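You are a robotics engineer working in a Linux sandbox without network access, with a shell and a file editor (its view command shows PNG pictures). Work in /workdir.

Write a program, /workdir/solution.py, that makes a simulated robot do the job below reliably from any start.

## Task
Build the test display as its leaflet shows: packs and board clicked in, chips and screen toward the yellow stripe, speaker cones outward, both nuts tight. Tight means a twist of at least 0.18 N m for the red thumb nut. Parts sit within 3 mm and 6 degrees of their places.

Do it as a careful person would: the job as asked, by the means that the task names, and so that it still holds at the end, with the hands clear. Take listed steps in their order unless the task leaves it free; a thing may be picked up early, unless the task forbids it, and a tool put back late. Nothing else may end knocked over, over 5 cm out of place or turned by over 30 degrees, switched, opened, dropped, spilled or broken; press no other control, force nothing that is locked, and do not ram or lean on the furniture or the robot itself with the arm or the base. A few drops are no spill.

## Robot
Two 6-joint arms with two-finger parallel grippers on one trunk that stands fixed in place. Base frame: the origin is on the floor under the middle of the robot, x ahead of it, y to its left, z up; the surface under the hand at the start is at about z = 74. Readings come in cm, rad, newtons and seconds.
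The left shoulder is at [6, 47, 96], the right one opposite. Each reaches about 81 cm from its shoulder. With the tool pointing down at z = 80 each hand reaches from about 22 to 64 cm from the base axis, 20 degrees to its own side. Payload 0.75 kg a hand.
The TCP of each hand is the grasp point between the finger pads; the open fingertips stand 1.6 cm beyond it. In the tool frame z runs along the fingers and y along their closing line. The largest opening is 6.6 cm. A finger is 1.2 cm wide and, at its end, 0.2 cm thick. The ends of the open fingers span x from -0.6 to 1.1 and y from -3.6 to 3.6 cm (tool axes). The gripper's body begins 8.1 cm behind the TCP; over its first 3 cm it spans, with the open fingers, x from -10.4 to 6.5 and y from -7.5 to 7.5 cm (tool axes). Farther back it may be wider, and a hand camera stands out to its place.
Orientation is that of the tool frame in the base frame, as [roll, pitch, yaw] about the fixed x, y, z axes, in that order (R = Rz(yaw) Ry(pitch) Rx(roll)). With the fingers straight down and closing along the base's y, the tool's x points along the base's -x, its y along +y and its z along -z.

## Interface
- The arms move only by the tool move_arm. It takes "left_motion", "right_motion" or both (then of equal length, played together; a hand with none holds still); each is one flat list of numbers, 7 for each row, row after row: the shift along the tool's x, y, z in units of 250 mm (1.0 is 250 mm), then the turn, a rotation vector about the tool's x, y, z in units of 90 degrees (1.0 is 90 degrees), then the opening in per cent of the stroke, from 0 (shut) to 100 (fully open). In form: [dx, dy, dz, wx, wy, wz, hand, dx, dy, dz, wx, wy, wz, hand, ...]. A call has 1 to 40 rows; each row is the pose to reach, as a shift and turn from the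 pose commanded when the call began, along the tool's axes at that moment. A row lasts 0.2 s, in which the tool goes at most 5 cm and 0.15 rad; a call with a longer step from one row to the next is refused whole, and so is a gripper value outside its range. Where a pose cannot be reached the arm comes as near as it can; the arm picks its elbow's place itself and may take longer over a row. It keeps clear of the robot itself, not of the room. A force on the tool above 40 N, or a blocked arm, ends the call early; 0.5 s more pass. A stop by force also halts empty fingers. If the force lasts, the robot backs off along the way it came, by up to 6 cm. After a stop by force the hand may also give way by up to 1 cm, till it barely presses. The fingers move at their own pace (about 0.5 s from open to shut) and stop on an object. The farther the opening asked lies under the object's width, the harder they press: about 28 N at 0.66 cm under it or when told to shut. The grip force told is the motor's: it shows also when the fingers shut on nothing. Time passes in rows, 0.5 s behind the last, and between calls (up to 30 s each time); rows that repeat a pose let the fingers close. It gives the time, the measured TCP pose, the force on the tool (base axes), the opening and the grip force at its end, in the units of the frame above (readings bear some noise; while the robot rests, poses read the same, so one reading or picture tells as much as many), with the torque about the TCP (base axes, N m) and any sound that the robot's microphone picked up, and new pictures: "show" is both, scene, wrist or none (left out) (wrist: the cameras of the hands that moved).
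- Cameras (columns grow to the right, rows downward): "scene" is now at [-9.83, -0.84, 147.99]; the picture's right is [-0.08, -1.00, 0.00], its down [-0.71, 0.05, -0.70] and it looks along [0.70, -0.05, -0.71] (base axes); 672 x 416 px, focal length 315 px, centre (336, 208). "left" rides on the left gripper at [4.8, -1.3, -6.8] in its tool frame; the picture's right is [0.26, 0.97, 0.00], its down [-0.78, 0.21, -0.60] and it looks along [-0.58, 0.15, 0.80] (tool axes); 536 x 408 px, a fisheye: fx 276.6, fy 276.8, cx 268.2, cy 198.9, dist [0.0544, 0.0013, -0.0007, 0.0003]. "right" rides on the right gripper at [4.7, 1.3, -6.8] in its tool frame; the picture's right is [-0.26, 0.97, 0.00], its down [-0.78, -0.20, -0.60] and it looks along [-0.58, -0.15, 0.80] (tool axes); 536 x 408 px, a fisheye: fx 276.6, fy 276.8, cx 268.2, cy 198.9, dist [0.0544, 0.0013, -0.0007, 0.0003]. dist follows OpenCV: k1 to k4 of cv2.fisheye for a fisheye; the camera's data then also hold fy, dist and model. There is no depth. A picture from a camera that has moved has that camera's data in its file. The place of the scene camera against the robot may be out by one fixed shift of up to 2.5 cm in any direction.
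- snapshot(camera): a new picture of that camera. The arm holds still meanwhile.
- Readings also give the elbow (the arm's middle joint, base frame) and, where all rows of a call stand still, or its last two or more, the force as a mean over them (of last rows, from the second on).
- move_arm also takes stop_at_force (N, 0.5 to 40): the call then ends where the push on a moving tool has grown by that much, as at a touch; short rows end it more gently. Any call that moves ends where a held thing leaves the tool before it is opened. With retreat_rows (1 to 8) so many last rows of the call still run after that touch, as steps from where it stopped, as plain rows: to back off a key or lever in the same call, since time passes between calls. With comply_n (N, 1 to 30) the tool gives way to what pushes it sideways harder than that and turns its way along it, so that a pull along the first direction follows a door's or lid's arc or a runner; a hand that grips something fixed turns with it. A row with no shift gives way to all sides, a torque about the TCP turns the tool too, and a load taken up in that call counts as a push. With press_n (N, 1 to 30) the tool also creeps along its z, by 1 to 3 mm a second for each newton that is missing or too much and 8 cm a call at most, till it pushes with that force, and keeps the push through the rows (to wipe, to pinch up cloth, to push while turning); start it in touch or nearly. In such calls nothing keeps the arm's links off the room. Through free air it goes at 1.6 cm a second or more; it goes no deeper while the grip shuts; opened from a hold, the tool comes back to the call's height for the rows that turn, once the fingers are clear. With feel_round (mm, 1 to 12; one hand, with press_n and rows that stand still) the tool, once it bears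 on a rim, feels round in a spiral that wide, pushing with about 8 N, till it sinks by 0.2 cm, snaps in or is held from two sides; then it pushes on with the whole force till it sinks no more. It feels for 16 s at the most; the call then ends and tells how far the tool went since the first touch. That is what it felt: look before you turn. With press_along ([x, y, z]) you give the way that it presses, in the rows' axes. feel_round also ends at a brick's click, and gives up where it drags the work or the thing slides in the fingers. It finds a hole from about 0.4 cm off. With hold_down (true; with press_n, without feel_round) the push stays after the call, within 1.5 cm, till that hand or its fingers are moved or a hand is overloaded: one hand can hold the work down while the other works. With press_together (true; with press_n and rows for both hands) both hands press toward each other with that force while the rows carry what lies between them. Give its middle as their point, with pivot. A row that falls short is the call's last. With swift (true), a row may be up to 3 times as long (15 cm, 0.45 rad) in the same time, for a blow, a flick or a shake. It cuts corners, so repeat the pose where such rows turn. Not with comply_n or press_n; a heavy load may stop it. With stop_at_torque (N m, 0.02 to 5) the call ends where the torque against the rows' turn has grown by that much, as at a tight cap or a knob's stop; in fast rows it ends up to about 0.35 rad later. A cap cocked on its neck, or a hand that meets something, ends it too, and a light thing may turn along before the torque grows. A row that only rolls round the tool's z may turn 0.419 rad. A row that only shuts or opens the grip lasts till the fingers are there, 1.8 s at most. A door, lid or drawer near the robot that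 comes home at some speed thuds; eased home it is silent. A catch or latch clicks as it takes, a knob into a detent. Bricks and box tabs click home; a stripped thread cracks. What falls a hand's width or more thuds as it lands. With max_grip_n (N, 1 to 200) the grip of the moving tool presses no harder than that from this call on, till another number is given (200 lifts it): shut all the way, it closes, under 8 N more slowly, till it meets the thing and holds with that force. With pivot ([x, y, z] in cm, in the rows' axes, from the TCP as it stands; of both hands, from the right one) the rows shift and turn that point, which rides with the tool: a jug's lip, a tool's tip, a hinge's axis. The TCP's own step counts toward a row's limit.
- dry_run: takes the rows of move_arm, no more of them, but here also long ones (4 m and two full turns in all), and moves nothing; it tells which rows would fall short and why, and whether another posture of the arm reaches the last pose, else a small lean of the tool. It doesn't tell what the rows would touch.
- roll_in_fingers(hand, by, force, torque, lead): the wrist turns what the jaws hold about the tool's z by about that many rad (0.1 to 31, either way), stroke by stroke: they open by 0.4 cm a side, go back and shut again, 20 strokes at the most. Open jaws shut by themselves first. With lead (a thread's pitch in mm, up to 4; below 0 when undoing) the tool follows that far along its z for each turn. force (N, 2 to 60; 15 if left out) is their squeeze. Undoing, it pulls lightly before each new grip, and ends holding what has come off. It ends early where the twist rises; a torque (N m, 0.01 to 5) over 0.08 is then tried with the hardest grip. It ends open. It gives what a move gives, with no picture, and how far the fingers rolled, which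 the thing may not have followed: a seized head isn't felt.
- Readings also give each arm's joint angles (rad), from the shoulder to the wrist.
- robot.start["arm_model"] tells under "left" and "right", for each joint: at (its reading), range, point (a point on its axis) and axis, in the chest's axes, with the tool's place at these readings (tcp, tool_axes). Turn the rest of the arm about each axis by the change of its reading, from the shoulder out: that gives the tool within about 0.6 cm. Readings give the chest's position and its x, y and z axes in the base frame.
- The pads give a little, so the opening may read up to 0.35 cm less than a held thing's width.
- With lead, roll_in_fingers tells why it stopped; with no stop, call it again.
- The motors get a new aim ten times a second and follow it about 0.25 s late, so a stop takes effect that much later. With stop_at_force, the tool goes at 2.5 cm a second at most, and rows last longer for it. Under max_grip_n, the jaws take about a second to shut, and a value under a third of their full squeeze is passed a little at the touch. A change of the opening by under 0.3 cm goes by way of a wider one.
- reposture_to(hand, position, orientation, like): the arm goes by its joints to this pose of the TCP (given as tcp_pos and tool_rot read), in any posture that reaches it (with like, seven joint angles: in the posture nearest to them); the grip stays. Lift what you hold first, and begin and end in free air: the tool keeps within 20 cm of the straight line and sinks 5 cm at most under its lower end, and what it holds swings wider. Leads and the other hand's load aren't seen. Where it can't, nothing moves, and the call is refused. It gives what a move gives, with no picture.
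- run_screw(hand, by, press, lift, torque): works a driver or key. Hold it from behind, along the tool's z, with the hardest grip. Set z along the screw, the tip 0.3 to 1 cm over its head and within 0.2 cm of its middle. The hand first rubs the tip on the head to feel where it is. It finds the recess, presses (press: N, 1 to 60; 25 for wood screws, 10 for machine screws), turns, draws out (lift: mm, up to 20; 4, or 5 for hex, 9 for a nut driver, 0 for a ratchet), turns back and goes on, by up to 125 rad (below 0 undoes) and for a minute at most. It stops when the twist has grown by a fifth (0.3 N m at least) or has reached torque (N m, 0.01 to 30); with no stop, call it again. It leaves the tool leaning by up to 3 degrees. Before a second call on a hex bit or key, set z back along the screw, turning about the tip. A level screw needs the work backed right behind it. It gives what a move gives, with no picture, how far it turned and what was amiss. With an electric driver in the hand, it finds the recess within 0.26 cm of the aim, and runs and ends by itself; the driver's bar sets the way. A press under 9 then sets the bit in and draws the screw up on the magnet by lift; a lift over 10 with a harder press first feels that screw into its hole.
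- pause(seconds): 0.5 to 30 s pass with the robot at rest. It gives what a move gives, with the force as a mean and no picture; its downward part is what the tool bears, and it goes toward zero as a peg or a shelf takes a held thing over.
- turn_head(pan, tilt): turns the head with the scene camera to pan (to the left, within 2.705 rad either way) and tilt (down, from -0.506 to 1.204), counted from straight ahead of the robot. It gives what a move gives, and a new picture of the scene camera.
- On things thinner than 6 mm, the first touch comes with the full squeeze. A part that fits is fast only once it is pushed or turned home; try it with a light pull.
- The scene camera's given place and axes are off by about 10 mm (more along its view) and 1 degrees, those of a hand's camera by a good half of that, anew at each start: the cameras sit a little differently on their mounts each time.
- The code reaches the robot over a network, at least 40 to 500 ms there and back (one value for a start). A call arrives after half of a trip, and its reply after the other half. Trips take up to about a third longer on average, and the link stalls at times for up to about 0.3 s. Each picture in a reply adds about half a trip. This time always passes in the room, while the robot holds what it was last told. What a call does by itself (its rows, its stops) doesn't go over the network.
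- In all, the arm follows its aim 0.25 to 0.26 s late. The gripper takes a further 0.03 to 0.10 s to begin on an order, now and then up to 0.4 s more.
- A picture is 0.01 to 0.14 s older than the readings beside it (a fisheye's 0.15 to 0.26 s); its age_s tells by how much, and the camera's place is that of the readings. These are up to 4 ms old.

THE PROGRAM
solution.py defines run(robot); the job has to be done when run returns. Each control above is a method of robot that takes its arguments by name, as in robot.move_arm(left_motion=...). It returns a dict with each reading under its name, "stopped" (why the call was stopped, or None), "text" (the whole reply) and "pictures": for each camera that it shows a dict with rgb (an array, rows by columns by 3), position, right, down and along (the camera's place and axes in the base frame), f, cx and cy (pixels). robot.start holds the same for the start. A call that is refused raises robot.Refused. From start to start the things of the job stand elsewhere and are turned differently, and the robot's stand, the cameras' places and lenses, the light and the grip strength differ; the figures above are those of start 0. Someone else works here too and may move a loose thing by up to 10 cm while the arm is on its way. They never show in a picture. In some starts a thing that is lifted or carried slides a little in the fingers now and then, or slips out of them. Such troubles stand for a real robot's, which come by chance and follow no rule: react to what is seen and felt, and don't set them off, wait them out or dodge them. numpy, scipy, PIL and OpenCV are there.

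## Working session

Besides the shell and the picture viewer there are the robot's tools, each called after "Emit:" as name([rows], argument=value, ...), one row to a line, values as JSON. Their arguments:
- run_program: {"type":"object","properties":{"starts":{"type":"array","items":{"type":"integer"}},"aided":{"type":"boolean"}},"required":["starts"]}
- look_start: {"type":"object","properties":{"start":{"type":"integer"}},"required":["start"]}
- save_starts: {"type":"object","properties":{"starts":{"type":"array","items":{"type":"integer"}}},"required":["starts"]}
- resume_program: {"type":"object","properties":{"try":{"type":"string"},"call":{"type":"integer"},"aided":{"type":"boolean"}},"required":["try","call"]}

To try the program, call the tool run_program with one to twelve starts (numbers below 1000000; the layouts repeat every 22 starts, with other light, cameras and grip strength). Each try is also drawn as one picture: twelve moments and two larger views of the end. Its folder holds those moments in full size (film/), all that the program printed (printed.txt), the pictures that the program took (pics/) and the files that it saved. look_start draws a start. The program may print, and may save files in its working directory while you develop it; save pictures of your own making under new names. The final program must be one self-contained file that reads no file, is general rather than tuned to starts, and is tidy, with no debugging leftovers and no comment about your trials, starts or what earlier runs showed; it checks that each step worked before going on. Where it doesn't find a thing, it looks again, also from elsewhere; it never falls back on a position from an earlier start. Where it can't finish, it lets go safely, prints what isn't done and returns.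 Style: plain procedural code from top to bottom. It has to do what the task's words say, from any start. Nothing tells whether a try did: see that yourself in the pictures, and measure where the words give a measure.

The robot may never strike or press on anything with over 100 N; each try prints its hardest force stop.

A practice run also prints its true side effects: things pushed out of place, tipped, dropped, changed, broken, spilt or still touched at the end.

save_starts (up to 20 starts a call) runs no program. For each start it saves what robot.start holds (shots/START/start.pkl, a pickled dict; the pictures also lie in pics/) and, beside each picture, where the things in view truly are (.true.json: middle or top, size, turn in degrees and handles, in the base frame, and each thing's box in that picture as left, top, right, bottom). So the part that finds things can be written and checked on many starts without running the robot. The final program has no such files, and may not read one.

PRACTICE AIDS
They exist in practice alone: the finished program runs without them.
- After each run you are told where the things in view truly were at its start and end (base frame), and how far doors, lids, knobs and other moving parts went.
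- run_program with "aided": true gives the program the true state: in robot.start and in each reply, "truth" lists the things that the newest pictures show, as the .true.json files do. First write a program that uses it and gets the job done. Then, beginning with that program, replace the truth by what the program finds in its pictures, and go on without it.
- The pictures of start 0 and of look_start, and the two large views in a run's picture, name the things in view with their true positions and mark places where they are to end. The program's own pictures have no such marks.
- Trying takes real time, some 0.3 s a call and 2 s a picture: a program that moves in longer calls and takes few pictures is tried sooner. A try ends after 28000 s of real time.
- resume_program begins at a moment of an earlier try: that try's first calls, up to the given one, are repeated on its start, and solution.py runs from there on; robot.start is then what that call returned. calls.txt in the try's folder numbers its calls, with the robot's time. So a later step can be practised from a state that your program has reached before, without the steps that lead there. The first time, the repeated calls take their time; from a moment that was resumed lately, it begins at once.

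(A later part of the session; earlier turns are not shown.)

```bash
cd /workdir; cat src/k_skills.py src/m_job.py dev/exp5.py dev/shim.py
```

```text
# ----------------------------------------------------------------------------------------------
# Taking a part
# ----------------------------------------------------------------------------------------------
def doubt_grip(job, arm, slide, pivot):
    """The pads centre a part and square it; it may only have slid along them and turned between them."""
    attend(job, arm.held, freedom([slide, 0.015, slide], [0.35, pivot, 0.25]), PAD)


def require(condition, trouble):
    if not condition:
        raise RuntimeError(trouble)


def way_up(T):
    """The direction nearest to straight up in which a tool at T can leave a part between its fingers."""
    return unit(EZ - T[2, 1] * T[:3, 1])


def spot_part(job, arm, part):
    """Measures a part from the side before it is taken; tells whether it was seen."""
    if lean(part.T) > 12 * DEG:
        ways = freedom(0.3, 5)
    else:
        ways = freedom([0.45, 0.45, 0.1], {"nut": [5, 5, 0.1], "pack": [0.7, 0.7, 5]}.get(part.name, [0.5, 2, 3]), part.T)
    for rank in range(2):
        if look_at(job, arm, part, middle(part), (45, 60), rank=rank):
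            attend(job, part, ways, middle(part))
            if measure(job, take_view(job, arm), part, 0.38):
                return True
    return False


def take(job, move):
    arm, grip, part, kind = move.arm, move.grip, move.part, KINDS[move.part.name]

    def above(height):
        return pose(way_up(part.T @ grip.loose) * height) @ part.T @ grip.loose

    park(job, other_arm(job, arm))
    require(spot_part(job, arm, part), f"the {part.name} is not where it was")
    reach = apply(part.T, part.shape.outline)[:, 2].max() - apply(above(0), PAD)[2] + 1.5
    travel(job, arm, above(reach + 1.8), 100)
    loosen(job, PART, freedom([0.06, 0.06, 0.03], 0.3))
    require(measure(job, take_view(job, arm), part, 0.3), f"the {part.name} is not where it was")
    room = room_for(job, hand_thing(arm, above(0), grip.width + 0.7), [part, part.home], 1.0)
    arm.opening = (grip.width + np.clip(0.5 + room, 0.7, 1.3)) / 0.066
    glide(job, arm, above(reach), step=0.6, hold=1)
    require(settle(job, arm, above(reach), tolerance=0.15, height=0.4), f"the hand does not get over the {part.name}")
    glide(job, arm, above(0), step=0.6)
    require(settle(job, arm, above(0), tolerance=0.12, height=0.15), f"the hand does not get round the {part.name}")
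    set_fingers(job, arm, 0, 4)
    slip = gap(inv(grip.loose), inv(tool_of(arm)) @ part.T)
    trace("gripped", arm.width, slip * [10, 10, 10, 57, 57, 57])
    arm.held, arm.grip, move.home, part.home = part, nudge(inv(grip.T), slip * [1, 0, 1, 0, 1, 0]), part.home, None
    require(abs(arm.width - grip.width + 0.08) < 0.35, f"the grip on the {part.name} is amiss")
    glide(job, arm, shift(z=move.start.rise + 0.3) @ tool_of(arm), step=0.6)
    trace("lifted", arm.width)
    require(abs(arm.width - grip.width + 0.08) < 0.3, f"the {part.name} slipped out")


def bring(job, arm, place, rank=0):
    """Carries the part to a place on the base, and sets the other hand's camera to watch it there."""
    T = job.base.T @ place
    if not rank:
        travel(job, arm, shift(z=1.6) @ T @ inv(arm.grip))
    lower = [hand_thing(arm, shift(z=z) @ T @ inv(arm.grip), 6.6) for z in (4, 0, -4, -KINDS[arm.held.name].drop)]
    require(look_at(job, other_arm(job, arm), arm.held, T[:3, 3], (25, 40), lower, rank), "no place to watch from")


def check_held(job, arm, slide, pivot, over_base):
    """Measures the base and the held part with both hands' cameras; tells whether the part was seen."""
    doubt_grip(job, arm, slide, pivot)
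    watched, own = take_view(job, other_arm(job, arm)), take_view(job, arm)
    based = measure(job, watched, job.base)
    place_view(job, own)
    if not (measure(job, own, job.base) | based) and over_base:
        jostle_base(job, 0.6, 3.0)
        place_view(job, watched)
        require(measure(job, watched, job.base), "the base is not where it was")
    place_view(job, watched)
    seen = measure(job, watched, arm.held, 0.38)
    place_view(job, own)
    return (arm.held.name in ("nut", "lid") and measure(job, own, arm.held, 0.38)) or seen


def let_go(job, arm, width):
    part = arm.held
    set_fingers(job, arm, min(width + 0.7, 6.6))
    arm.held = job.part = None
    rise = apply(part.T, part.shape.outline)[:, 2].max() - apply(tool_of(arm), PAD)[2] + 4.0
    glide(job, arm, pose(way_up(tool_of(arm)) * rise) @ tool_of(arm), step=0.7)


# ----------------------------------------------------------------------------------------------
# Putting a part in
# ----------------------------------------------------------------------------------------------
def bear(job, arm, point, steps):
    """Leads the held part through steps of (pose, force at a point of it, small slide), a row for each."""
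    joints, loads = [], []
    for T, force, slide in steps:
        q, at = joints_for(arm, T @ inv(arm.grip)), apply(T, point)
        joints.append(q + fine_step(arm, q, at, slide + np.zeros(3)))
        loads.append(load_for(arm, q, at, force + np.zeros(3)))
    return follow(job, arm, joints, loads, hold=1)


def shares(count):
    return np.linspace(0, 1, count + 1)[1:]


def off_seat(part, goal, point=(0, 0, 0)):
    """How far a point of the part is from its seat, in the seat's axes."""
    return apply(inv(goal) @ part.T, point) - point


def hover(job, arm, place, point, tolerance=0.08):
    """Holds the part at a place on the base, measuring until it is known to be there."""
    def goal():
        return job.base.T @ place @ inv(arm.grip)

    slide, pivot, misses = 0.25, 3.0, 0
    glide(job, arm, goal(), step=0.5, hold=1)
    for attempt in range(5):
        settle(job, arm, goal(), apply(arm.grip, point), 0.3, 0.4)
        before = arm.grip
        if not check_held(job, arm, slide, pivot, np.all(np.abs(place[:2, 3]) < (5, 9))):
            slide, pivot, misses = 0.7, 9.0, misses + 1
            require(misses < 3, f"the {arm.held.name} is not seen in the hand")
            if misses == 2:
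                bring(job, arm, place, 1)
            continue
        trace("hover", attempt, off_seat(arm.held, job.base.T @ place, point) * 10, "grip", gap(before, arm.grip) * [10, 10, 10, 57, 57, 57])
        slide, pivot = 0.1, 1.0
        if norm(off_seat(arm.held, job.base.T @ place, point)) < 0.7 and norm(gap(before, arm.grip)[3:]) < 3 * DEG:
            break
    return settle(job, arm, goal(), apply(arm.grip, point), tolerance, 0.3)


def enter_by_corner(job, arm, seat, corner):
    """Dips the low corner of the leaning part in, draws it into the seat's corner and stands the part up there."""
    part, kind = arm.held, KINDS[arm.held.name]
    foot, inset = np.r_[kind.foot * corner, 0], np.r_[kind.inset * corner, 0]

    def at(depth, inward, leaning, twist=0.0):
        return job.base.T @ seat @ corner_pose(kind, corner, depth, inward, leaning, twist)

    if not hover(job, arm, seat @ hover_pose(kind, corner), foot):
        return False
    trace("hovering", Corner(job, arm, seat, foot, corner))
    axes = (job.base.T @ seat)[:3, :3]
    pull, slide = axes @ np.r_[kind.pull * corner, 0], axes @ inset
    bear(job, arm, foot, [(at(-0.5 + 0.75 * s, 1, 1), 0, 0) for s in shares(5)])
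    trace("touched", Corner(job, arm, seat, foot, corner))
    bear(job, arm, foot, [(at(0.25 + 0.25 * s, 1, 1), pull * s, slide * min(2 * s, 1)) for s in shares(10)])
    trace("drawn", Corner(job, arm, seat, foot, corner))
    more = axes @ np.r_[kind.pull * corner * (off_seat(part, job.base.T @ seat, foot)[:2] * corner < -0.13), 0]
    if more.any():
        bear(job, arm, foot, [(at(0.5 - 0.2 * np.sin(np.pi * s), 1, 1), pull + more * np.sin(2.4 * s), slide) for s in shares(10)])
        trace("redrawn", Corner(job, arm, seat, foot, corner))
    bear(job, arm, foot, [(at(0.5, 1 - s, 1 - s), pull * (1 - 0.3 * s) + more * 0.6 * (1 - s) - EZ * s, slide * (1 - s)) for s in shares(10)])
    trace("upright", Corner(job, arm, seat, foot, corner))
    deep = min(kind.drop, 1.2)
    bear(job, arm, foot, [(at(0.5 + (deep - 0.5) * s, 0, 0, kind.wiggle * np.sin(4 * np.pi * s)),
                           pull * 0.7 * (1 - s) - EZ * (1 + 2 * s * (deep == kind.drop)), 0) for s in shares(12)])
    trace("sunk", Corner(job, arm, seat, foot, corner))
    return off_seat(part, job.base.T @ seat)[2] < kind.drop - deep + 0.28


def enter_on_rods(job, arm, seat):
    """Lowers the part over the rods' pointed ends, trying again where it lands beside them."""
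    part, kind = arm.held, KINDS[arm.held.name]

    def move_to(height, count):
        off = gap(part.T, job.base.T @ seat @ shift(z=kind.drop + height))
        step, early = (fine_step(arm, arm.q, part.T[:3, 3], off[:3] * [k, k, 1 - k], off[5] * k) for k in (0, 1))
        follow(job, arm, [arm.aim + step * s + early * min(3 * s, 1) for s in shares(count)], hold=1)

    if not hover(job, arm, seat @ hover_pose(kind, None), np.zeros(3)):
        return False
    for peck in range(3):
        trace("hovering", off_seat(part, job.base.T @ seat) * 10 - [0, 0, kind.drop * 10], gap(job.base.T @ seat, part.T)[3:] / DEG)
        move_to(-0.8, 7)
        trace("sunk", off_seat(part, job.base.T @ seat) * 10 - [0, 0, kind.drop * 10], gap(job.base.T @ seat, part.T)[3:] / DEG)
        if off_seat(part, job.base.T @ seat)[2] < kind.drop - 0.45:
            return True
        move_to(0.6, 3)
    return False


def slide_home(job, arm, seat):
    """Lowers the part along its guides, stage by stage; tells whether it got to the bottom."""
    part, goal, stuck = arm.held, job.base.T @ seat, 0
    while stuck < 3:
        height = off_seat(part, goal)[2]
        low = max(height - 2.8, 0)
        wiggle = KINDS[part.name].wiggle * stuck
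        bear(job, arm, np.zeros(3), [(goal @ pose((0, 0, height + (low - height) * s), rot(EZ * wiggle * DEG * np.sin(4 * np.pi * s))),
                                      -EZ * 2.5 * s * (low == 0), 0) for s in shares(12 if stuck else 7)])
        trace("slid", off_seat(part, goal) * 10, gap(goal, part.T)[3:] / DEG, arm.width)
        if low == 0 and off_seat(part, goal)[2] < 0.27:
            return True
        stuck += off_seat(part, goal)[2] > low + (0.8 if low else 0)
    return False


def has_clicked(job):
    return job.heard.count("snap") > job.heard.count("pop")


def click_home(job, arm, seat):
    """Presses ever harder till the part is heard to snap in."""
    goal, last = job.base.T @ seat, 3.0
    for force in (8.0, 13.0, 18.0, 24.0):
        bear(job, arm, np.zeros(3), [(goal, -EZ * (last + (force - last) * s), 0) for s in shares(3)])
        trace("pressed", force, off_seat(arm.held, goal) * 10, gap(goal, arm.held.T)[3:] / DEG, arm.width)
        last = force
        if has_clicked(job):
            break
    bear(job, arm, np.zeros(3), [(goal, -EZ * last * (1 - s), 0) for s in shares(3)])
    return has_clicked(job)


def put_in(job, move):
    """Seats the held part, trying again from above where it does not go in."""
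    arm, kind, seat = move.arm, KINDS[move.part.name], move.goal.place
    corner = corner_for(job, arm, move.goal)
    bring(job, arm, seat @ hover_pose(kind, corner))
    for attempt in range(7):
        job.heard = ""
        done = enter_on_rods(job, arm, seat) if kind.foot is None else enter_by_corner(job, arm, seat, corner)
        if done or has_clicked(job):
            done = click_home(job, arm, seat) if kind.drop < 1 else slide_home(job, arm, seat @ shift(z=move.goal.short))
        jostle_base(job, 0.08, 0.5)
        trace("ATTEMPT", move.part.name, attempt, done)
        if done:
            return
        glide(job, arm, shift(z=kind.drop + 1.2 - off_seat(move.part, job.base.T @ seat)[2]) @ tool_of(arm), step=0.5)
    raise RuntimeError(f"the {move.part.name} does not go in")


def set_down(job, arm, place):
    """Lowers the held part till it bears lightly on what is under it; tells whether that is at the place."""
    bring(job, arm, shift(z=1.5) @ place)
    hover(job, arm, shift(z=1.5) @ place, np.zeros(3), 0.4)
    T = job.base.T @ place
    glide(job, arm, shift(z=0.6) @ T @ inv(arm.grip), step=0.5)
    bear(job, arm, np.zeros(3), [(shift(z=0.6 - 0.6 * s) @ T, -EZ * 1.5 * s, 0) for s in shares(6)])
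    trace("set down", off_seat(arm.held, T) * 10, gap(T, arm.held.T)[3:] / DEG)
    return norm(off_seat(arm.held, T)) < 0.6


def sits_right(job, arm, part, place):
    """Checks that the part that was let go is in its place, from other viewpoints too if it does not seem so."""
    jostle_base(job, 0.08, 0.4)
    for rank in range(3):
        part.T, seen = job.base.T @ place, False
        attend(job, part, freedom([0.15, 0.15, 0.3], 1.5), middle(part))
        for camera in (other_arm(job, arm), arm)[:1 if rank else 2]:
            if rank:
                park(job, arm)
                look_at(job, camera, part, middle(part), (30, 50), rank=rank - 1)
            view = take_view(job, camera)
            measure(job, view, job.base)
            seen |= measure(job, view, part, 0.35)
        off = gap(job.base.T @ place @ pose(part.shape.middle), part.T @ pose(part.shape.middle))
        trace("RELEASED", seen, off * [10, 10, 10, 57, 57, 57], "base", job.base.T[:2, 3], heading(job.base.T) / DEG)
        job.part = None
        if seen and norm(off[:3]) < 0.27 and norm(off[3:]) < 5 * DEG:
            part.T = job.base.T @ place
            return True
    return False


# ----------------------------------------------------------------------------------------------
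# The job
# ----------------------------------------------------------------------------------------------
def carry_out(job, move):
    """Takes a part and puts it in a seat or on a station; tells whether it is seen to sit there."""
    arm, part, place = move.arm, move.part, move.goal.place
    take(job, move)
    if move.goal.seat:
        put_in(job, move)
    else:
        require(set_down(job, arm, place), f"the {part.name} does not stand")
    let_go(job, arm, move.grip.width)
    part.home = job.base if move.goal.seat else None
    return sits_right(job, arm, part, place) or (move.goal.seat and KINDS[part.name].drop < 1 and has_clicked(job))


def put_away(job, move):
    """After trouble: leaves what the hand still holds in a safe place, and gets the hand clear."""
    arm, part, kind = move.arm, move.part, KINDS[move.part.name]
    holds = arm.held and arm.width > max(move.grip.width - 0.5, 0.02)
    if not holds:
        arm.held = None
        set_fingers(job, arm, move.grip.width + 0.9)
    glide(job, arm, shift(z=max(TABLE_TOP + ROD_TOP + 1 - (part.T[2, 3] if holds else tool_of(arm)[2, 3] - 2), 1.5)) @ tool_of(arm), step=0.6)
    if holds:
        stop = refuge(job, move)
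        if stop is move.start and move.home and kind.foot is not None:
            seat, corner = stop.place @ shift(z=(0.8 - kind.drop) * (move.home is not job.base)), corner_for(job, arm, stop)
            bring(job, arm, seat @ hover_pose(kind, corner))
            enter_by_corner(job, arm, seat, corner)
        else:
            set_down(job, arm, stop.place)
        let_go(job, arm, move.grip.width)
        part.T, part.home = job.base.T @ stop.place, move.home if stop is move.start else None
    job.part = None


def fill_seat(job, label, name, point, yaw):
    """Tells whether the part got into its seat."""
    for attempt in range(9):
        if name in TINTS and sum(t.name == name for t in job.things) < 2:
            find_loose(job, [name], job.base.T[:3, 3])
        move = next_move(job, label, name, point, yaw)
        if not move:
            return False
        trace("MOVE", label, move.part.name, move.arm.name, move.grip.tilt, move.last)
        try:
            if carry_out(job, move) and move.last:
                job.seated[label] = move.part
                return True
        except RuntimeError as trouble:
            print(f"{label}: {trouble}")
            trace("TROUBLE", trouble)
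            put_away(job, move)
            find_again(job, move.part)
    return False


def build(job):
    for label, name, point, yaw in SEATS:
        if label not in job.seated and not fill_seat(job, label, name, point, yaw):
            return
        checkpoint(job, label)
RESUME=None; UNTIL=12
def run(robot):
    robot=_wrap(robot)
    if RESUME: job=restore(RESUME,robot)
    else:
        job=make_job(robot)
        ok=survey(job); trace('SURVEY',ok,[(t.name,fmt(middle(t)),round(heading(t.T)/DEG),round(lean(t.T)/DEG)) for t in job.things if t.home is None])
        checkpoint(job,'surveyed')
        if not ok: return
    del SEATS[UNTIL:]
    try: build(job)
    except Exception:
        import traceback; trace(traceback.format_exc()); print(traceback.format_exc()[-600:])
    print(list(job.seated)[-1:], DEV.calls, round(DEV.clock))


# ======================= DEV SHIM =======================
import os, pickle, time, json, sys
np.set_printoptions(precision=2, suppress=True, linewidth=220)
DEV = Record(calls=0, clock=0.0, shown=0, t0=time.time(), pic=None, start=int(os.getcwd().split('start')[-1].split('_')[0]) if 'start' in os.getcwd() else -1, quiet=False, truth={})
LIMIT = 1400
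def fmt(a):
    if isinstance(a, (float, np.floating)): return '%.2f' % a
    if isinstance(a, np.ndarray): return '[' + ' '.join('%.2f' % x if abs(x) < 10 else '%.1f' % x for x in a.ravel()) + ']'
    return str(a)
def trace(*a):
    with open('trace.txt', 'a') as f: print('%d %.0fs' % (DEV.calls, DEV.clock), *[fmt(x) for x in a], file=f)
def show(job, view, wanted, result):
    if DEV.quiet: return
    os.makedirs('fits', exist_ok=True); DEV.shown += 1
    m = getattr(result, 'marks', None); px = np.zeros((0, 2)); q = np.zeros(0)
    if m is not None:
        F = np.array([i.T for i in wanted])[m.owner]; px = project(view, np.einsum('nij,nj->ni', F[:, :3, :3], m.local) + F[:, :3, 3]); q = result.quality
    name = 'fits/%04d_%04d_%s.pkl' % (DEV.calls, DEV.shown, wanted[0].name)
    pickle.dump(dict(px=px.astype(np.float32), q=q.astype(np.float32), score=result.score, count=result.count, T=view.T, pic=getattr(view, 'file', None), centre=project(view, apply(wanted[0].T, wanted[0].shape.middle)),
                     wanted=[(t.name, t.T) for t in wanted], arm=getattr(getattr(view, 'arm', None), 'name', 'scene'), widths={h: a.width for h, a in job.arms.items()}), open(name, 'wb'))
_make_view = make_view
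def make_view(picture):
    view = _make_view(picture); view.file = picture.get('file'); return view
def _wrap(robot):
    def method(name):
        def go(**kw):
            if DEV.clock > LIMIT: raise TimeoutError('dev limit')
            reply = getattr(robot, name)(**kw)
            DEV.calls += 1; DEV.clock = reply.get('clock', DEV.clock)
            for cam, p in reply.get('pictures', {}).items():
                os.makedirs('fits', exist_ok=True); p['file'] = os.path.abspath('fits/pic_%04d_%s.pkl' % (DEV.calls, cam)); pickle.dump(p, open(p['file'], 'wb'))
            if 'truth' in reply: DEV.truth = reply['truth']
            odd = {k: v for k, v in kw.items() if not k.endswith('_motion')}
            with open('log.txt', 'a') as f: f.write('#%d %s %s rows=%s\n%s\n' % (DEV.calls, name, odd, [len(v) // 7 for k, v in kw.items() if k.endswith('_motion')], reply['text']))
            if reply.get('stopped'): trace('STOPPED', reply['stopped'])
            for l in reply['text'].splitlines():
                if 'heard' in l or 'out of reach' in l: trace(l[:30], l[-90:] if len(l) > 120 else l[30:])
            return reply
        return go
    return Record(start=robot.start, Refused=robot.Refused, **{n: method(n) for n in 'move_arm snapshot dry_run roll_in_fingers reposture_to pause turn_head'.split()})
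def Corner(job, arm, seat, foot, corner):
    part = arm.held
    return ' '.join(fmt(x) for x in (off_seat(part, job.base.T @ seat, foot) * 10 * np.r_[corner, 1] - [0, 0, KINDS[part.name].drop * 10], gap(job.base.T @ seat, part.T)[3:] / DEG, arm.width))
def dump_job(job, path):
    robot, job.robot = job.robot, None; keep = [(t, t.shape) for t in job.things if t.name in SHAPES]
    for a in job.arms.values(): a.lens.rgb = np.broadcast_to(np.uint8(0), a.lens.rgb.shape[:2] + (1,)); a.lens.light = None
    for t, _ in keep: t.shape = None
    pickle.dump((job, DEV.calls), open(path, 'wb')); job.robot = robot
    for t, s in keep: t.shape = s
_take_view = take_view
def take_view(job, arm):
    view = _take_view(job, arm); dump_job(job, 'fits/job_%04d.pkl' % DEV.calls); return view
def checkpoint(job, label):
    dump_job(job, 'state_%04d.pkl' % DEV.calls)
def restore(path, robot):
    job, DEV.calls = pickle.load(open(path, 'rb')); job.robot = robot
    for t in job.things: t.shape = SHAPES.get(t.name, t.shape)
    return job
NAMES = {'screen panel': 'screen', 'back wall': 'wall', 'display lid': 'lid', 'slotted post': 'post', 'speaker plate': 'speaker', 'driver board': 'board', 'battery pack': 'pack', 'red thumb nut': 'nut', 'display base': 'base', 'post board': 'tray', 'panel rack': 'rack'}
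def true_things(tr):
    out = []
    for x in tr:
        n = NAMES.get(x['name'])
        if n:
            c = x['centre']; T = pose([c[0], c[1], c[2] - x['size'][2] / 2 if n not in ('tray', 'rack', 'base') else 74], rot(EZ * (x['yaw'] + 90) * DEG))
            out.append(thing(n, SHAPES[n], T @ (shift(x=-.32) if n == 'speaker' else shift(x=.1) if n == 'board' else np.eye(4)))); out[-1].tilt = x['tilt']
    return out
def seed(s):
    import glob
    tr = []
    for f in glob.glob(f'/workdir/shots/{s % 22}/**/*.true.json', recursive=True):
        for x in json.load(open(f))['things']:
            if not any(x['name'] == y['name'] and x['centre'] == y['centre'] for y in tr): tr.append(x)
    T = true_things(tr); get = lambda n: [t for t in T if t.name == n]
    def add(n, P): T.append(thing(n, SHAPES[n], pose(np.r_[P[:2, 3], 74], P[:3, :3]))); T[-1].tilt = 0
    if not get('base'): add('base', pose({8: (40.5, .5, 74), 21: (40.5, 10.5, 74)}[s % 22]))
    if not get('rack'): add('rack', get('screen')[0].T @ shift(10.5))
    if not get('tray'): add('tray', pose(np.mean([t.T[:3, 3] for t in get('post')], 0), get('post')[0].T[:3, :3]) @ shift(-7.75))
    return T
```

```bash
cd /workdir; cat tr.sh; cat fv.py; grep -n "CHECKPOINT\|MOVE\|TROUBLE\|ATTEMPT" runs/013_start26/trace.txt | head -60
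```

```text
#!/bin/bash
# tr.sh RUN [from] [to]
awk -v a=${2:-0} -v b=${3:-99999} '$1>=a && $1<=b' runs/$1/trace.txt | grep -v -E " settle | measure .*\] $| mount | pressed | spots | scene " | cut -c1-${W:-170}
#!/usr/bin/env python3
"""fv.py RUN cols scale crop(0|px) sel...   sel = call number or glob on the fit's name; -n no marks"""
import sys,glob,pickle,cv2,numpy as np,os
args=[a for a in sys.argv[1:] if a!='-n']; marks='-n' not in sys.argv
run,cols,scale,crop=args[0],int(args[1]),float(args[2]),int(args[3]); ims=[]
for sel in args[4:]:
    if ':' in sel: run,sel=sel.split(':')
    d0=sorted(glob.glob(f'/workdir/runs/{run}*'))[0] if not os.path.isdir(f'/workdir/runs/{run}') else f'/workdir/runs/{run}'
    if sel[0]=='p': files=sorted(glob.glob(f'{d0}/fits/pic_{int(sel[1:]):04d}_*'))
    else:
        n,_,k=sel.partition('_'); files=sorted(glob.glob(f'{d0}/fits/{int(n):04d}_*{k}*.pkl' if n.isdigit() else f'{d0}/fits/[0-9]*{sel}*.pkl'))
        if n.isdigit(): files=files[-1:]
    for f in files:
        d=pickle.load(open(f,'rb')); p=d if 'rgb' in d else pickle.load(open(d['pic'],'rb'))
        im=cv2.resize((255*(p['rgb']/255)**.75).astype(np.uint8)[...,::-1],None,fx=scale,fy=scale,interpolation=cv2.INTER_CUBIC if scale>=1 else cv2.INTER_AREA)
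        if marks:
            for px,q in zip(d.get('px',[]),d.get('q',[])): cv2.circle(im,tuple(int(x) for x in np.rint(((px+.5)*scale-.5)*16)),int(16*.4*min(scale,2.2)),(0,255,0) if q>.4 else (255,0,255),-1,cv2.LINE_AA,4)
        if crop: im=cv2.getRectSubPix(im,(crop,crop),tuple(float(round(x*scale)) for x in d.get('centre',(268,150))))
        if p.get('dist') is not None: im=cv2.rotate(im,cv2.ROTATE_180)
        l=os.path.basename(d0)[4:].replace('start','s')+' '+os.path.basename(f)[:-4]+(' %.2f %d'%(d['score'],d['count']) if 'score' in d else '')
        cv2.putText(im,l,(4,14),0,.45,(0,0,0),3); cv2.putText(im,l,(4,14),0,.45,(0,255,255),1); ims.append(im)
h=max(i.shape[0] for i in ims); w=max(i.shape[1] for i in ims)
ims=[cv2.copyMakeBorder(i,0,h-i.shape[0],0,w-i.shape[1],0) for i in ims]
while len(ims)%cols: ims.append(ims[0]*0)
cv2.imwrite('/workdir/v/m.png',np.vstack([np.hstack(ims[i:i+cols]) for i in range(0,len(ims),cols)])); print(len(ims),'tiles')
26:36 88s CHECKPOINT surveyed real 184 cpu 30 rss ['191340']
29:36 88s MOVE left pack pack right 7 False
52:57 137s MOVE left pack pack left 0 True
75:80 184s ATTEMPT pack 0 True
81:84 188s CHECKPOINT left pack real 337 cpu 35 rss ['191340']
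83:84 188s MOVE right pack pack right 14 False
105:106 225s MOVE right pack pack left 14 True
131:132 274s ATTEMPT pack 0 False
144:141 289s ATTEMPT pack 1 False
158:151 306s ATTEMPT pack 2 True
164:155 310s CHECKPOINT right pack real 538 cpu 40 rss ['191340']
166:155 310s MOVE driver board board left 0 True
191:181 359s ATTEMPT board 0 False
207:194 381s ATTEMPT board 1 False
226:210 405s ATTEMPT board 2 False
243:224 427s ATTEMPT board 3 False
257:234 444s ATTEMPT board 4 False
275:249 467s ATTEMPT board 5 False
290:260 485s ATTEMPT board 6 False
291:261 486s TROUBLE the board does not go in
309:281 531s MOVE driver board board left 0 True
312:285 537s TROUBLE the board is not where it was
318:293 550s MOVE driver board board left 0 True
321:297 556s TROUBLE the board is not where it was
327:305 570s MOVE driver board board left 0 True
330:309 576s TROUBLE the board is not where it was
336:317 589s MOVE driver board board left 0 True
339:321 595s TROUBLE the board is not where it was
345:329 609s MOVE driver board board left 0 True
348:333 615s TROUBLE the board is not where it was
354:341 628s MOVE driver board board left 0 True
357:345 634s TROUBLE the board is not where it was
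363:353 647s MOVE driver board board left 0 True
366:357 653s TROUBLE the board is not where it was
372:365 667s MOVE driver board board left 0 True
375:369 673s TROUBLE the board is not where it was
```

```bash
cd /workdir; cat dev/lib.py; cat build.py; cat sub.py
```

```text
import sys,glob,pickle,time,os
os.environ.setdefault('OPENBLAS_NUM_THREADS','1')
import numpy as np
np.set_printoptions(precision=2,suppress=True,linewidth=200)
_src=''.join(open(f).read() for f in sorted(glob.glob('/workdir/src/[a-z]_*.py')))
open('/tmp/_all.py','w').write(_src)
exec(compile(_src,'/tmp/_all.py','exec'))
def trace(*a): print(*a)
def overlay(view,wanted,others,scale=2,crop=None,gamma=.75,res=None,flip=True,spacing=3.):
    im=(255*(view.rgb/255)**gamma).astype(np.uint8)[...,::-1]
    im=cv2.resize(im,None,fx=scale,fy=scale,interpolation=cv2.INTER_CUBIC)
    m=res.marks if res is not None and hasattr(res,'marks') else edge_marks(view,wanted,others,spacing)
    if len(m.owner):
        F=np.array([i.T for i in wanted])[m.owner]; P=np.einsum('nij,nj->ni',F[:,:3,:3],m.local)+F[:,:3,3]
        px=(project(view,P)+.5)*scale-.5
        for i,p in enumerate(px):
            c=(0,255,0) if res is None or not hasattr(res,'quality') or res.quality[i]>.4 else (255,0,255)
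            cv2.circle(im,tuple(int(x) for x in np.rint(p*16)),int(16*.4*min(scale,2.5)) ,c,-1,cv2.LINE_AA,4)
    if crop is not None:
        c,(w,h)=crop; c=(project(view,np.array(c))*scale)
        im=cv2.getRectSubPix(im,(w,h),(float(round(c[0])),float(round(c[1]))))
    return cv2.rotate(im,cv2.ROTATE_180) if flip and view.dist is not None else im
def tile(ims,cols,out='/workdir/v/m.png',labels=None):
    h=max(i.shape[0] for i in ims); w=max(i.shape[1] for i in ims)
    ims=[cv2.copyMakeBorder(i,0,h-i.shape[0],0,w-i.shape[1],0) for i in ims]
    if labels:
        for im,l in zip(ims,labels):
            cv2.putText(im,str(l),(4,14),0,.45,(0,0,0),3); cv2.putText(im,str(l),(4,14),0,.45,(0,255,255),1)
    while len(ims)%cols: ims.append(ims[0]*0)
    cv2.imwrite(out,np.vstack([np.hstack(ims[i:i+cols]) for i in range(0,len(ims),cols)]))
def rectify(view,T,us,vs,res=40):
    # plane x,y of T
    U,V=np.meshgrid(np.arange(us[0],us[1],1/res),np.arange(vs[0],vs[1],1/res))
    P=apply(T,np.stack([U,V,0*U],-1))
    return cv2.remap(view.rgb,project(view,P).astype(np.float32),None,cv2.INTER_CUBIC)
def shot(s):
    import json
    st=pickle.load(open(f'/workdir/shots/{s}/start.pkl','rb')); tr=[]
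    for f in glob.glob(f'/workdir/shots/{s}/**/*.true.json',recursive=True):
        for x in json.load(open(f))['things']:
            if not any(x['name']==y['name'] and x['centre']==y['centre'] for y in tr): tr.append(x)
    return st,tr
#!/usr/bin/env python3
"""build.py final | build.py dev/expN.py"""
import sys,glob,re
src=''.join(open(f).read() for f in sorted(glob.glob('/workdir/src/[a-z]_*.py')))
if sys.argv[1]=='final':
    src=''.join(l for l in src.splitlines(True) if not re.match(r'\s*(trace|show|checkpoint)\(',l))
else:
    src+=open('/workdir/dev/shim.py').read()+'\n'+open(sys.argv[1]).read()
    if len(sys.argv)>2: src+='\n'+'\n'.join(sys.argv[2:])+'\n'
compile(src,'solution.py','exec'); open('/workdir/solution.py','w').write(src); print(len(src.splitlines()),'lines')
def sub(f,a,b):
    f=f if '/' in f else [g for g in __import__('glob').glob('/workdir/src/%s_*.py'%f)][0]
    s=open(f).read(); assert s.count(a)==1,(f,s.count(a),a); open(f,'w').write(s.replace(a,b))
```

```bash
cd /workdir; awk '$1>=155 && $1<=224' runs/013_start26/trace.txt | cut -c1-170
```

```text
155 310s measure base left 0.71 680 [-0.03 0.32 0.42 0.05 -0.24 0.22] 
155 310s measure pack left 0.76 134 [-0.98 -1.37 0.46 -1.79 0.61 0.73] 
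155 310s RELEASED True [-0.19 0.25 0.47 -0.97 -0.58 0.27] base [44.7 4.72] 0.14
155 310s CHECKPOINT right pack real 538 cpu 40 rss ['191340']
155 310s plan board 4.71 [('left', 0, 0.12, 0.0, 0)]
155 310s MOVE driver board board left 0 True
158 318s measure board left 0.81 244 [-1.45 0.53 1.47 0.42 -2.62 -0.16] 
160 322s measure board left 0.61 177 [-0.30 0.40 1.24 0.05 -0.74 0.43] 
161 324s settle 0 [-2.30 -0.25 -2.31] [0.02 0.28 -0.02]
162 325s settle 1 [-0.46 1.60 -1.12] [-0.16 0.14 -0.31]
163 326s settle 0 [1.18 0.24 -0.23] [-0.16 -0.06 -0.20]
164 327s settle 1 [0.94 -0.04 1.47] [-0.04 -0.04 0.20]
165 329s gripped 0.24 [-0.17 1.14 -1.62 -0.04 0.01 -0.08]
166 330s lifted 0.24
169 340s settle 0 [0.32 -0.26 -0.80] [-0.22 -0.09 0.08]
171 340s measure base right 0.76 791 [0.40 -0.10 0.44 0.04 0.19 0.16] 
171 340s measure base left 0.69 1066 [-0.08 0.59 -0.08 0.26 -0.21 -0.14] 
171 340s measure board right 0.73 148 [0.42 -0.65 1.32 -0.26 -0.40 0.05] 
171 340s hover 0 [-0.03 -1.08 2.04] grip [-0.91 0.09 -1.34 -0.09 -0.29 -0.00]
171 340s settle 0 [0.24 0.94 -2.10] [0.22 -0.09 -0.00]
172 342s settle 1 [0.71 0.20 -0.25] [0.10 -0.08 0.05]
172 342s hovering [-1.09 -2.70 5.25] [-4.10 -5.92 -0.04] 0.24
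173 344s touched [-1.51 -3.11 -1.39] [-4.20 -5.92 -0.02] 0.24
174 346s drawn [0.83 1.05 -7.18] [-3.54 -5.45 0.11] 0.24
175 349s upright [2.43 0.36 -4.21] [-0.04 0.33 0.35] 0.24
176 352s sunk [-1.74 -0.95 -4.74] [-0.41 -0.01 0.01] 0.24
177 354s pressed 8.00 [2.54 0.22 1.27] [-0.35 -0.01 0.24] 0.24
178 355s pressed 13.00 [2.47 -0.01 1.18] [-0.46 0.05 0.36] 0.24
179 357s pressed 18.00 [1.16 -0.29 0.88] [-0.45 0.05 0.36] 0.24
180 358s pressed 24.00 [0.87 -0.59 0.48] [-0.45 0.05 0.36] 0.24
181 359s ATTEMPT board 0 False
183 362s settle 0 [0.46 0.65 -0.06] [0.02 -0.37 0.35]
185 362s measure base right 0.75 805 [-0.44 0.57 -0.29 0.04 0.24 -0.01] 
185 362s measure base left 0.70 1061 [-0.16 0.69 0.23 0.22 -0.14 -0.36] 
185 362s measure board right 0.59 146 [1.25 1.27 0.72 0.96 -0.92 0.10] 
185 362s hover 0 [0.13 -0.80 1.29] grip [0.72 0.17 -1.09 -0.17 0.95 0.02]
185 362s settle 0 [0.01 0.71 -1.35] [-0.80 -0.24 -0.15]
185 362s hovering [-1.79 -3.21 6.35] [-3.21 -5.75 0.11] 0.24
186 365s touched [-2.86 -1.34 -0.25] [-3.93 -6.24 -0.07] 0.24
187 368s drawn [0.66 2.94 -4.34] [-3.40 -5.59 0.39] 0.24
188 370s upright [1.04 2.24 -4.75] [0.29 -0.07 0.49] 0.24
189 374s sunk [-1.15 1.30 -4.48] [-0.12 -0.23 0.50] 0.24
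190 375s pressed 8.00 [2.10 1.14 2.09] [-0.00 -0.23 0.60] 0.24
191 376s pressed 13.00 [2.22 0.90 1.98] [-0.23 -0.34 0.61] 0.24
192 378s pressed 18.00 [0.97 0.82 1.60] [-0.11 -0.11 0.61] 0.24
193 379s pressed 24.00 [0.88 0.52 1.30] [-0.11 -0.11 0.61] 0.24
194 381s ATTEMPT board 1 False
196 383s settle 0 [0.49 -1.01 0.41] [-0.27 -0.10 -0.01]
198 383s measure base right 0.76 790 [0.13 -0.10 -0.10 0.03 0.16 0.21] 
198 383s measure base left 0.68 1073 [-0.24 0.22 0.03 0.14 -0.17 -0.16] 
198 383s measure board right 0.68 148 [0.99 0.30 -0.71 0.44 -0.69 0.02] 
198 383s hover 0 [-0.25 1.14 -0.56] grip [0.05 0.13 0.46 -0.14 0.46 0.02]
198 383s settle 0 [0.18 -1.10 0.66] [-0.65 -0.03 -0.06]
199 385s settle 1 [0.19 -1.09 0.26] [-0.65 -0.03 -0.06]
200 386s settle 2 [-0.99 -0.34 0.53] [-0.47 0.36 -0.21]
201 388s settle 3 [-0.79 -0.18 0.83] [-0.46 0.37 0.19]
201 388s hovering [-2.59 -2.31 4.17] [-3.57 -6.35 -0.23] 0.24
202 389s touched [-2.03 -3.26 -1.04] [-4.22 -5.93 0.04] 0.24
203 392s drawn [1.66 1.83 -6.86] [-3.38 -5.11 -0.16] 0.24
204 395s upright [2.07 -0.55 -3.95] [0.03 0.35 -0.09] 0.24
205 398s sunk [-0.77 -1.43 -4.35] [-0.33 0.08 0.03] 0.24
206 400s pressed 8.00 [2.54 -1.15 1.80] [-0.28 -0.15 0.27] 0.24
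207 401s pressed 13.00 [2.60 -1.28 1.50] [-0.39 -0.21 0.27] 0.24
208 402s pressed 18.00 [1.74 -1.25 1.60] [-0.27 -0.16 0.27] 0.24
209 404s pressed 24.00 [-1.03 -1.30 0.83] [-0.03 0.18 0.03] 0.24
210 405s ATTEMPT board 2 False
212 408s settle 0 [0.09 -0.23 -0.74] [-0.16 0.00 0.15]
214 408s measure base right 0.76 823 [-0.71 0.60 -0.14 0.00 0.14 -0.12] 
214 408s measure base left 0.69 1057 [-0.26 0.40 0.23 0.15 -0.15 -0.15] 
214 408s measure board right 0.53 147 [0.97 0.21 0.71 0.15 -0.79 -0.01] 
214 408s hover 0 [0.91 -0.81 1.42] grip [-0.22 0.14 -0.95 -0.14 0.11 0.02]
214 408s settle 0 [-0.75 0.71 -1.56] [-0.17 0.09 -0.12]
215 410s settle 1 [0.07 -0.41 -1.13] [-0.35 0.04 -0.23]
215 410s hovering [-1.73 -2.09 6.13] [-3.68 -6.02 0.21] 0.24
216 412s touched [-1.12 -1.76 -2.63] [-4.08 -5.78 -0.04] 0.24
217 414s drawn [3.18 1.35 -6.42] [-3.18 -4.79 -0.38] 0.24
218 417s upright [3.07 -0.02 -3.95] [0.08 0.49 -0.17] 0.24
219 420s sunk [0.84 -1.06 -4.77] [-0.46 -0.00 -0.14] 0.24
220 422s pressed 8.00 [0.07 -1.24 1.87] [-0.35 -0.07 -0.26] 0.24
221 423s pressed 13.00 [-0.06 -1.27 1.68] [-0.29 0.04 -0.15] 0.24
222 424s pressed 18.00 [-1.11 -1.29 1.28] [-0.11 0.09 -0.21] 0.24
223 426s pressed 24.00 [-1.41 -1.52 0.89] [-0.05 0.09 -0.04] 0.28
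224 427s ATTEMPT board 3 False
```

```bash
cd /workdir; for r in runs/013_*; do echo $r; awk '/MOVE driver/{f=1} /CHECKPOINT driver/{f=0} f' $r/trace.txt | grep -E "gripped|hovering|touched|drawn|upright|sunk|pressed|heard|ATTEMPT" | head -9 | cut -c1-150; done; python3 fv.py 013_start26 3 2.2 500 171_board 185_board 198_board p171 p185 p198
```

```text
runs/013_start22
133 286s gripped 0.06 [-1.59 -0.93 0.35 0.34 -0.20 0.17]
142 304s hovering [-1.37 -3.38 3.26] [-3.73 -6.12 -0.07] 0.06
143 306s touched [-2.73 -3.34 0.40] [-4.41 -5.87 -0.02] 0.06
144 308s drawn [-1.75 -3.00 0.01] [-4.36 -5.76 -0.14] 0.06
145 311s redrawn [1.95 -0.04 -1.32] [-3.84 -4.96 -0.07] 0.06
146 314s upright [0.75 -0.13 -4.01] [-0.29 0.16 0.20] 0.06
147 317s heard: snap 
147 317s sunk [0.01 -1.01 -6.08] [-0.46 0.21 0.09] 0.06
148 319s pressed 8.00 [0.18 -0.94 1.05] [-0.40 0.16 0.32] 0.06
runs/013_start23
98 221s gripped 0.04 [0.08 -0.10 0.23 0.05 0.13 0.06]
106 236s hovering [-1.84 -2.04 3.73] [-3.42 -5.91 -0.15] 0.04
107 238s touched [-2.69 -2.71 0.22] [-4.22 -6.00 0.15] 0.04
108 241s drawn [-1.48 -2.37 -0.23] [-4.10 -5.90 0.12] 0.04
109 243s redrawn [1.64 -0.11 -1.14] [-3.79 -5.01 0.25] 0.05
110 246s upright [0.79 0.65 -4.48] [0.10 0.21 0.15] 0.04
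111 250s heard: snap 
111 250s sunk [-0.61 0.06 -6.40] [-0.13 -0.18 0.01] 0.04
112 251s pressed 8.00 [0.54 0.33 0.38] [0.16 -0.02 0.00] 0.04
runs/013_start25
167 380s gripped 0.26 [-0.63 -0.52 -0.51 -0.09 -0.04 0.36]
176 397s hovering [-0.94 -2.80 4.36] [-4.29 -5.81 0.08] 0.07
177 399s touched [-2.13 -2.70 -0.01] [-4.19 -6.23 -0.15] 0.07
178 402s drawn [0.96 -0.32 -3.86] [-3.60 -5.26 -0.03] 0.07
179 405s upright [0.93 0.14 -4.37] [0.09 0.03 -0.14] 0.07
180 408s heard: snap 
180 408s sunk [-0.18 0.46 -5.94] [-0.00 -0.01 -0.35] 0.07
181 410s pressed 8.00 [0.42 0.77 0.88] [0.06 -0.57 -0.26] 0.07
182 411s ATTEMPT board 0 True
runs/013_start26
165 329s gripped 0.24 [-0.17 1.14 -1.62 -0.04 0.01 -0.08]
172 342s hovering [-1.09 -2.70 5.25] [-4.10 -5.92 -0.04] 0.24
173 344s touched [-1.51 -3.11 -1.39] [-4.20 -5.92 -0.02] 0.24
174 346s drawn [0.83 1.05 -7.18] [-3.54 -5.45 0.11] 0.24
175 349s upright [2.43 0.36 -4.21] [-0.04 0.33 0.35] 0.24
176 352s sunk [-1.74 -0.95 -4.74] [-0.41 -0.01 0.01] 0.24
177 354s pressed 8.00 [2.54 0.22 1.27] [-0.35 -0.01 0.24] 0.24
178 355s pressed 13.00 [2.47 -0.01 1.18] [-0.46 0.05 0.36] 0.24
179 357s pressed 18.00 [1.16 -0.29 0.88] [-0.45 0.05 0.36] 0.24
runs/013_start33
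107 232s gripped 0.03 [0.26 -0.97 0.12 0.01 0.11 -0.09]
118 249s hovering [-2.03 -2.42 3.62] [-3.70 -5.36 0.08] 0.03
119 251s touched [-2.07 -3.10 -0.39] [-4.03 -6.13 0.04] 0.03
120 254s drawn [-0.43 -3.81 -0.52] [-4.03 -6.01 0.03] 0.06
121 256s redrawn [1.36 -0.53 -3.75] [-3.62 -5.63 0.23] 0.06
122 259s upright [0.96 -0.63 -4.98] [-0.25 0.29 0.05] 0.03
123 262s heard: snap 
123 262s sunk [0.06 -0.33 -6.39] [-0.10 0.18 0.29] 0.03
124 264s pressed 8.00 [0.25 -0.09 0.46] [0.01 0.12 0.36] 0.03
runs/013_start35
183 436s gripped 0.07 [-0.43 -0.12 1.04 -0.07 0.12 0.17]
193 454s hovering [-0.42 -2.37 4.30] [-3.77 -5.75 -0.49] 0.07
194 455s touched [-3.39 -3.77 -0.03] [-4.16 -6.38 -0.28] 0.07
195 458s drawn [0.86 -0.71 -3.67] [-3.48 -5.52 0.21] 0.07
196 461s upright [0.31 0.47 -4.94] [-0.08 0.16 0.23] 0.07
197 464s heard: snap 
197 464s sunk [-0.78 0.00 -6.24] [0.04 -0.01 0.09] 0.07
198 466s pressed 8.00 [1.00 -0.00 0.44] [0.04 -0.07 0.16] 0.07
199 467s ATTEMPT board 0 True
runs/013_start36
132 269s gripped 0.04 [-0.01 -0.52 -0.75 0.03 -0.08 -0.20]
139 284s hovering [-2.40 -1.97 4.24] [-3.28 -5.92 -0.18] 0.04
140 285s touched [-0.35 -2.65 -2.02] [-3.99 -5.93 0.14] 0.04
141 288s drawn [1.45 -0.01 -3.53] [-3.60 -5.57 0.16] 0.07
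142 291s upright [0.64 0.18 -4.72] [-0.02 0.21 0.36] 0.07
143 294s heard: snap 
143 294s sunk [-0.45 -0.53 -6.12] [-0.18 0.00 -0.00] 0.04
144 296s pressed 8.00 [0.56 -0.66 0.59] [-0.12 0.00 0.00] 0.07
145 297s ATTEMPT board 0 True
runs/013_start38
121 261s gripped 0.24 [-1.94 0.31 -0.56 -0.25 -0.03 0.10]
131 278s hovering [-1.57 -2.50 5.89] [-3.77 -5.97 0.07] 0.24
132 280s touched [-2.58 -3.08 0.62] [-4.28 -6.11 -0.07] 0.24
133 283s drawn [1.27 -0.86 -4.25] [-3.69 -5.04 0.24] 0.20
134 285s upright [-2.43 1.29 -4.71] [-0.03 -0.20 -0.06] 0.07
135 289s sunk [-3.57 1.92 -4.77] [-0.02 -0.48 0.15] 0.03
136 290s pressed 8.00 [3.13 2.92 2.12] [0.52 -0.88 -0.41] 0.03
137 291s pressed 13.00 [3.42 4.51 1.57] [1.14 -1.24 -0.67] 0.03
138 293s pressed 18.00 [3.04 5.75 1.24] [1.63 -1.69 -1.02] 0.03
6 tiles
```

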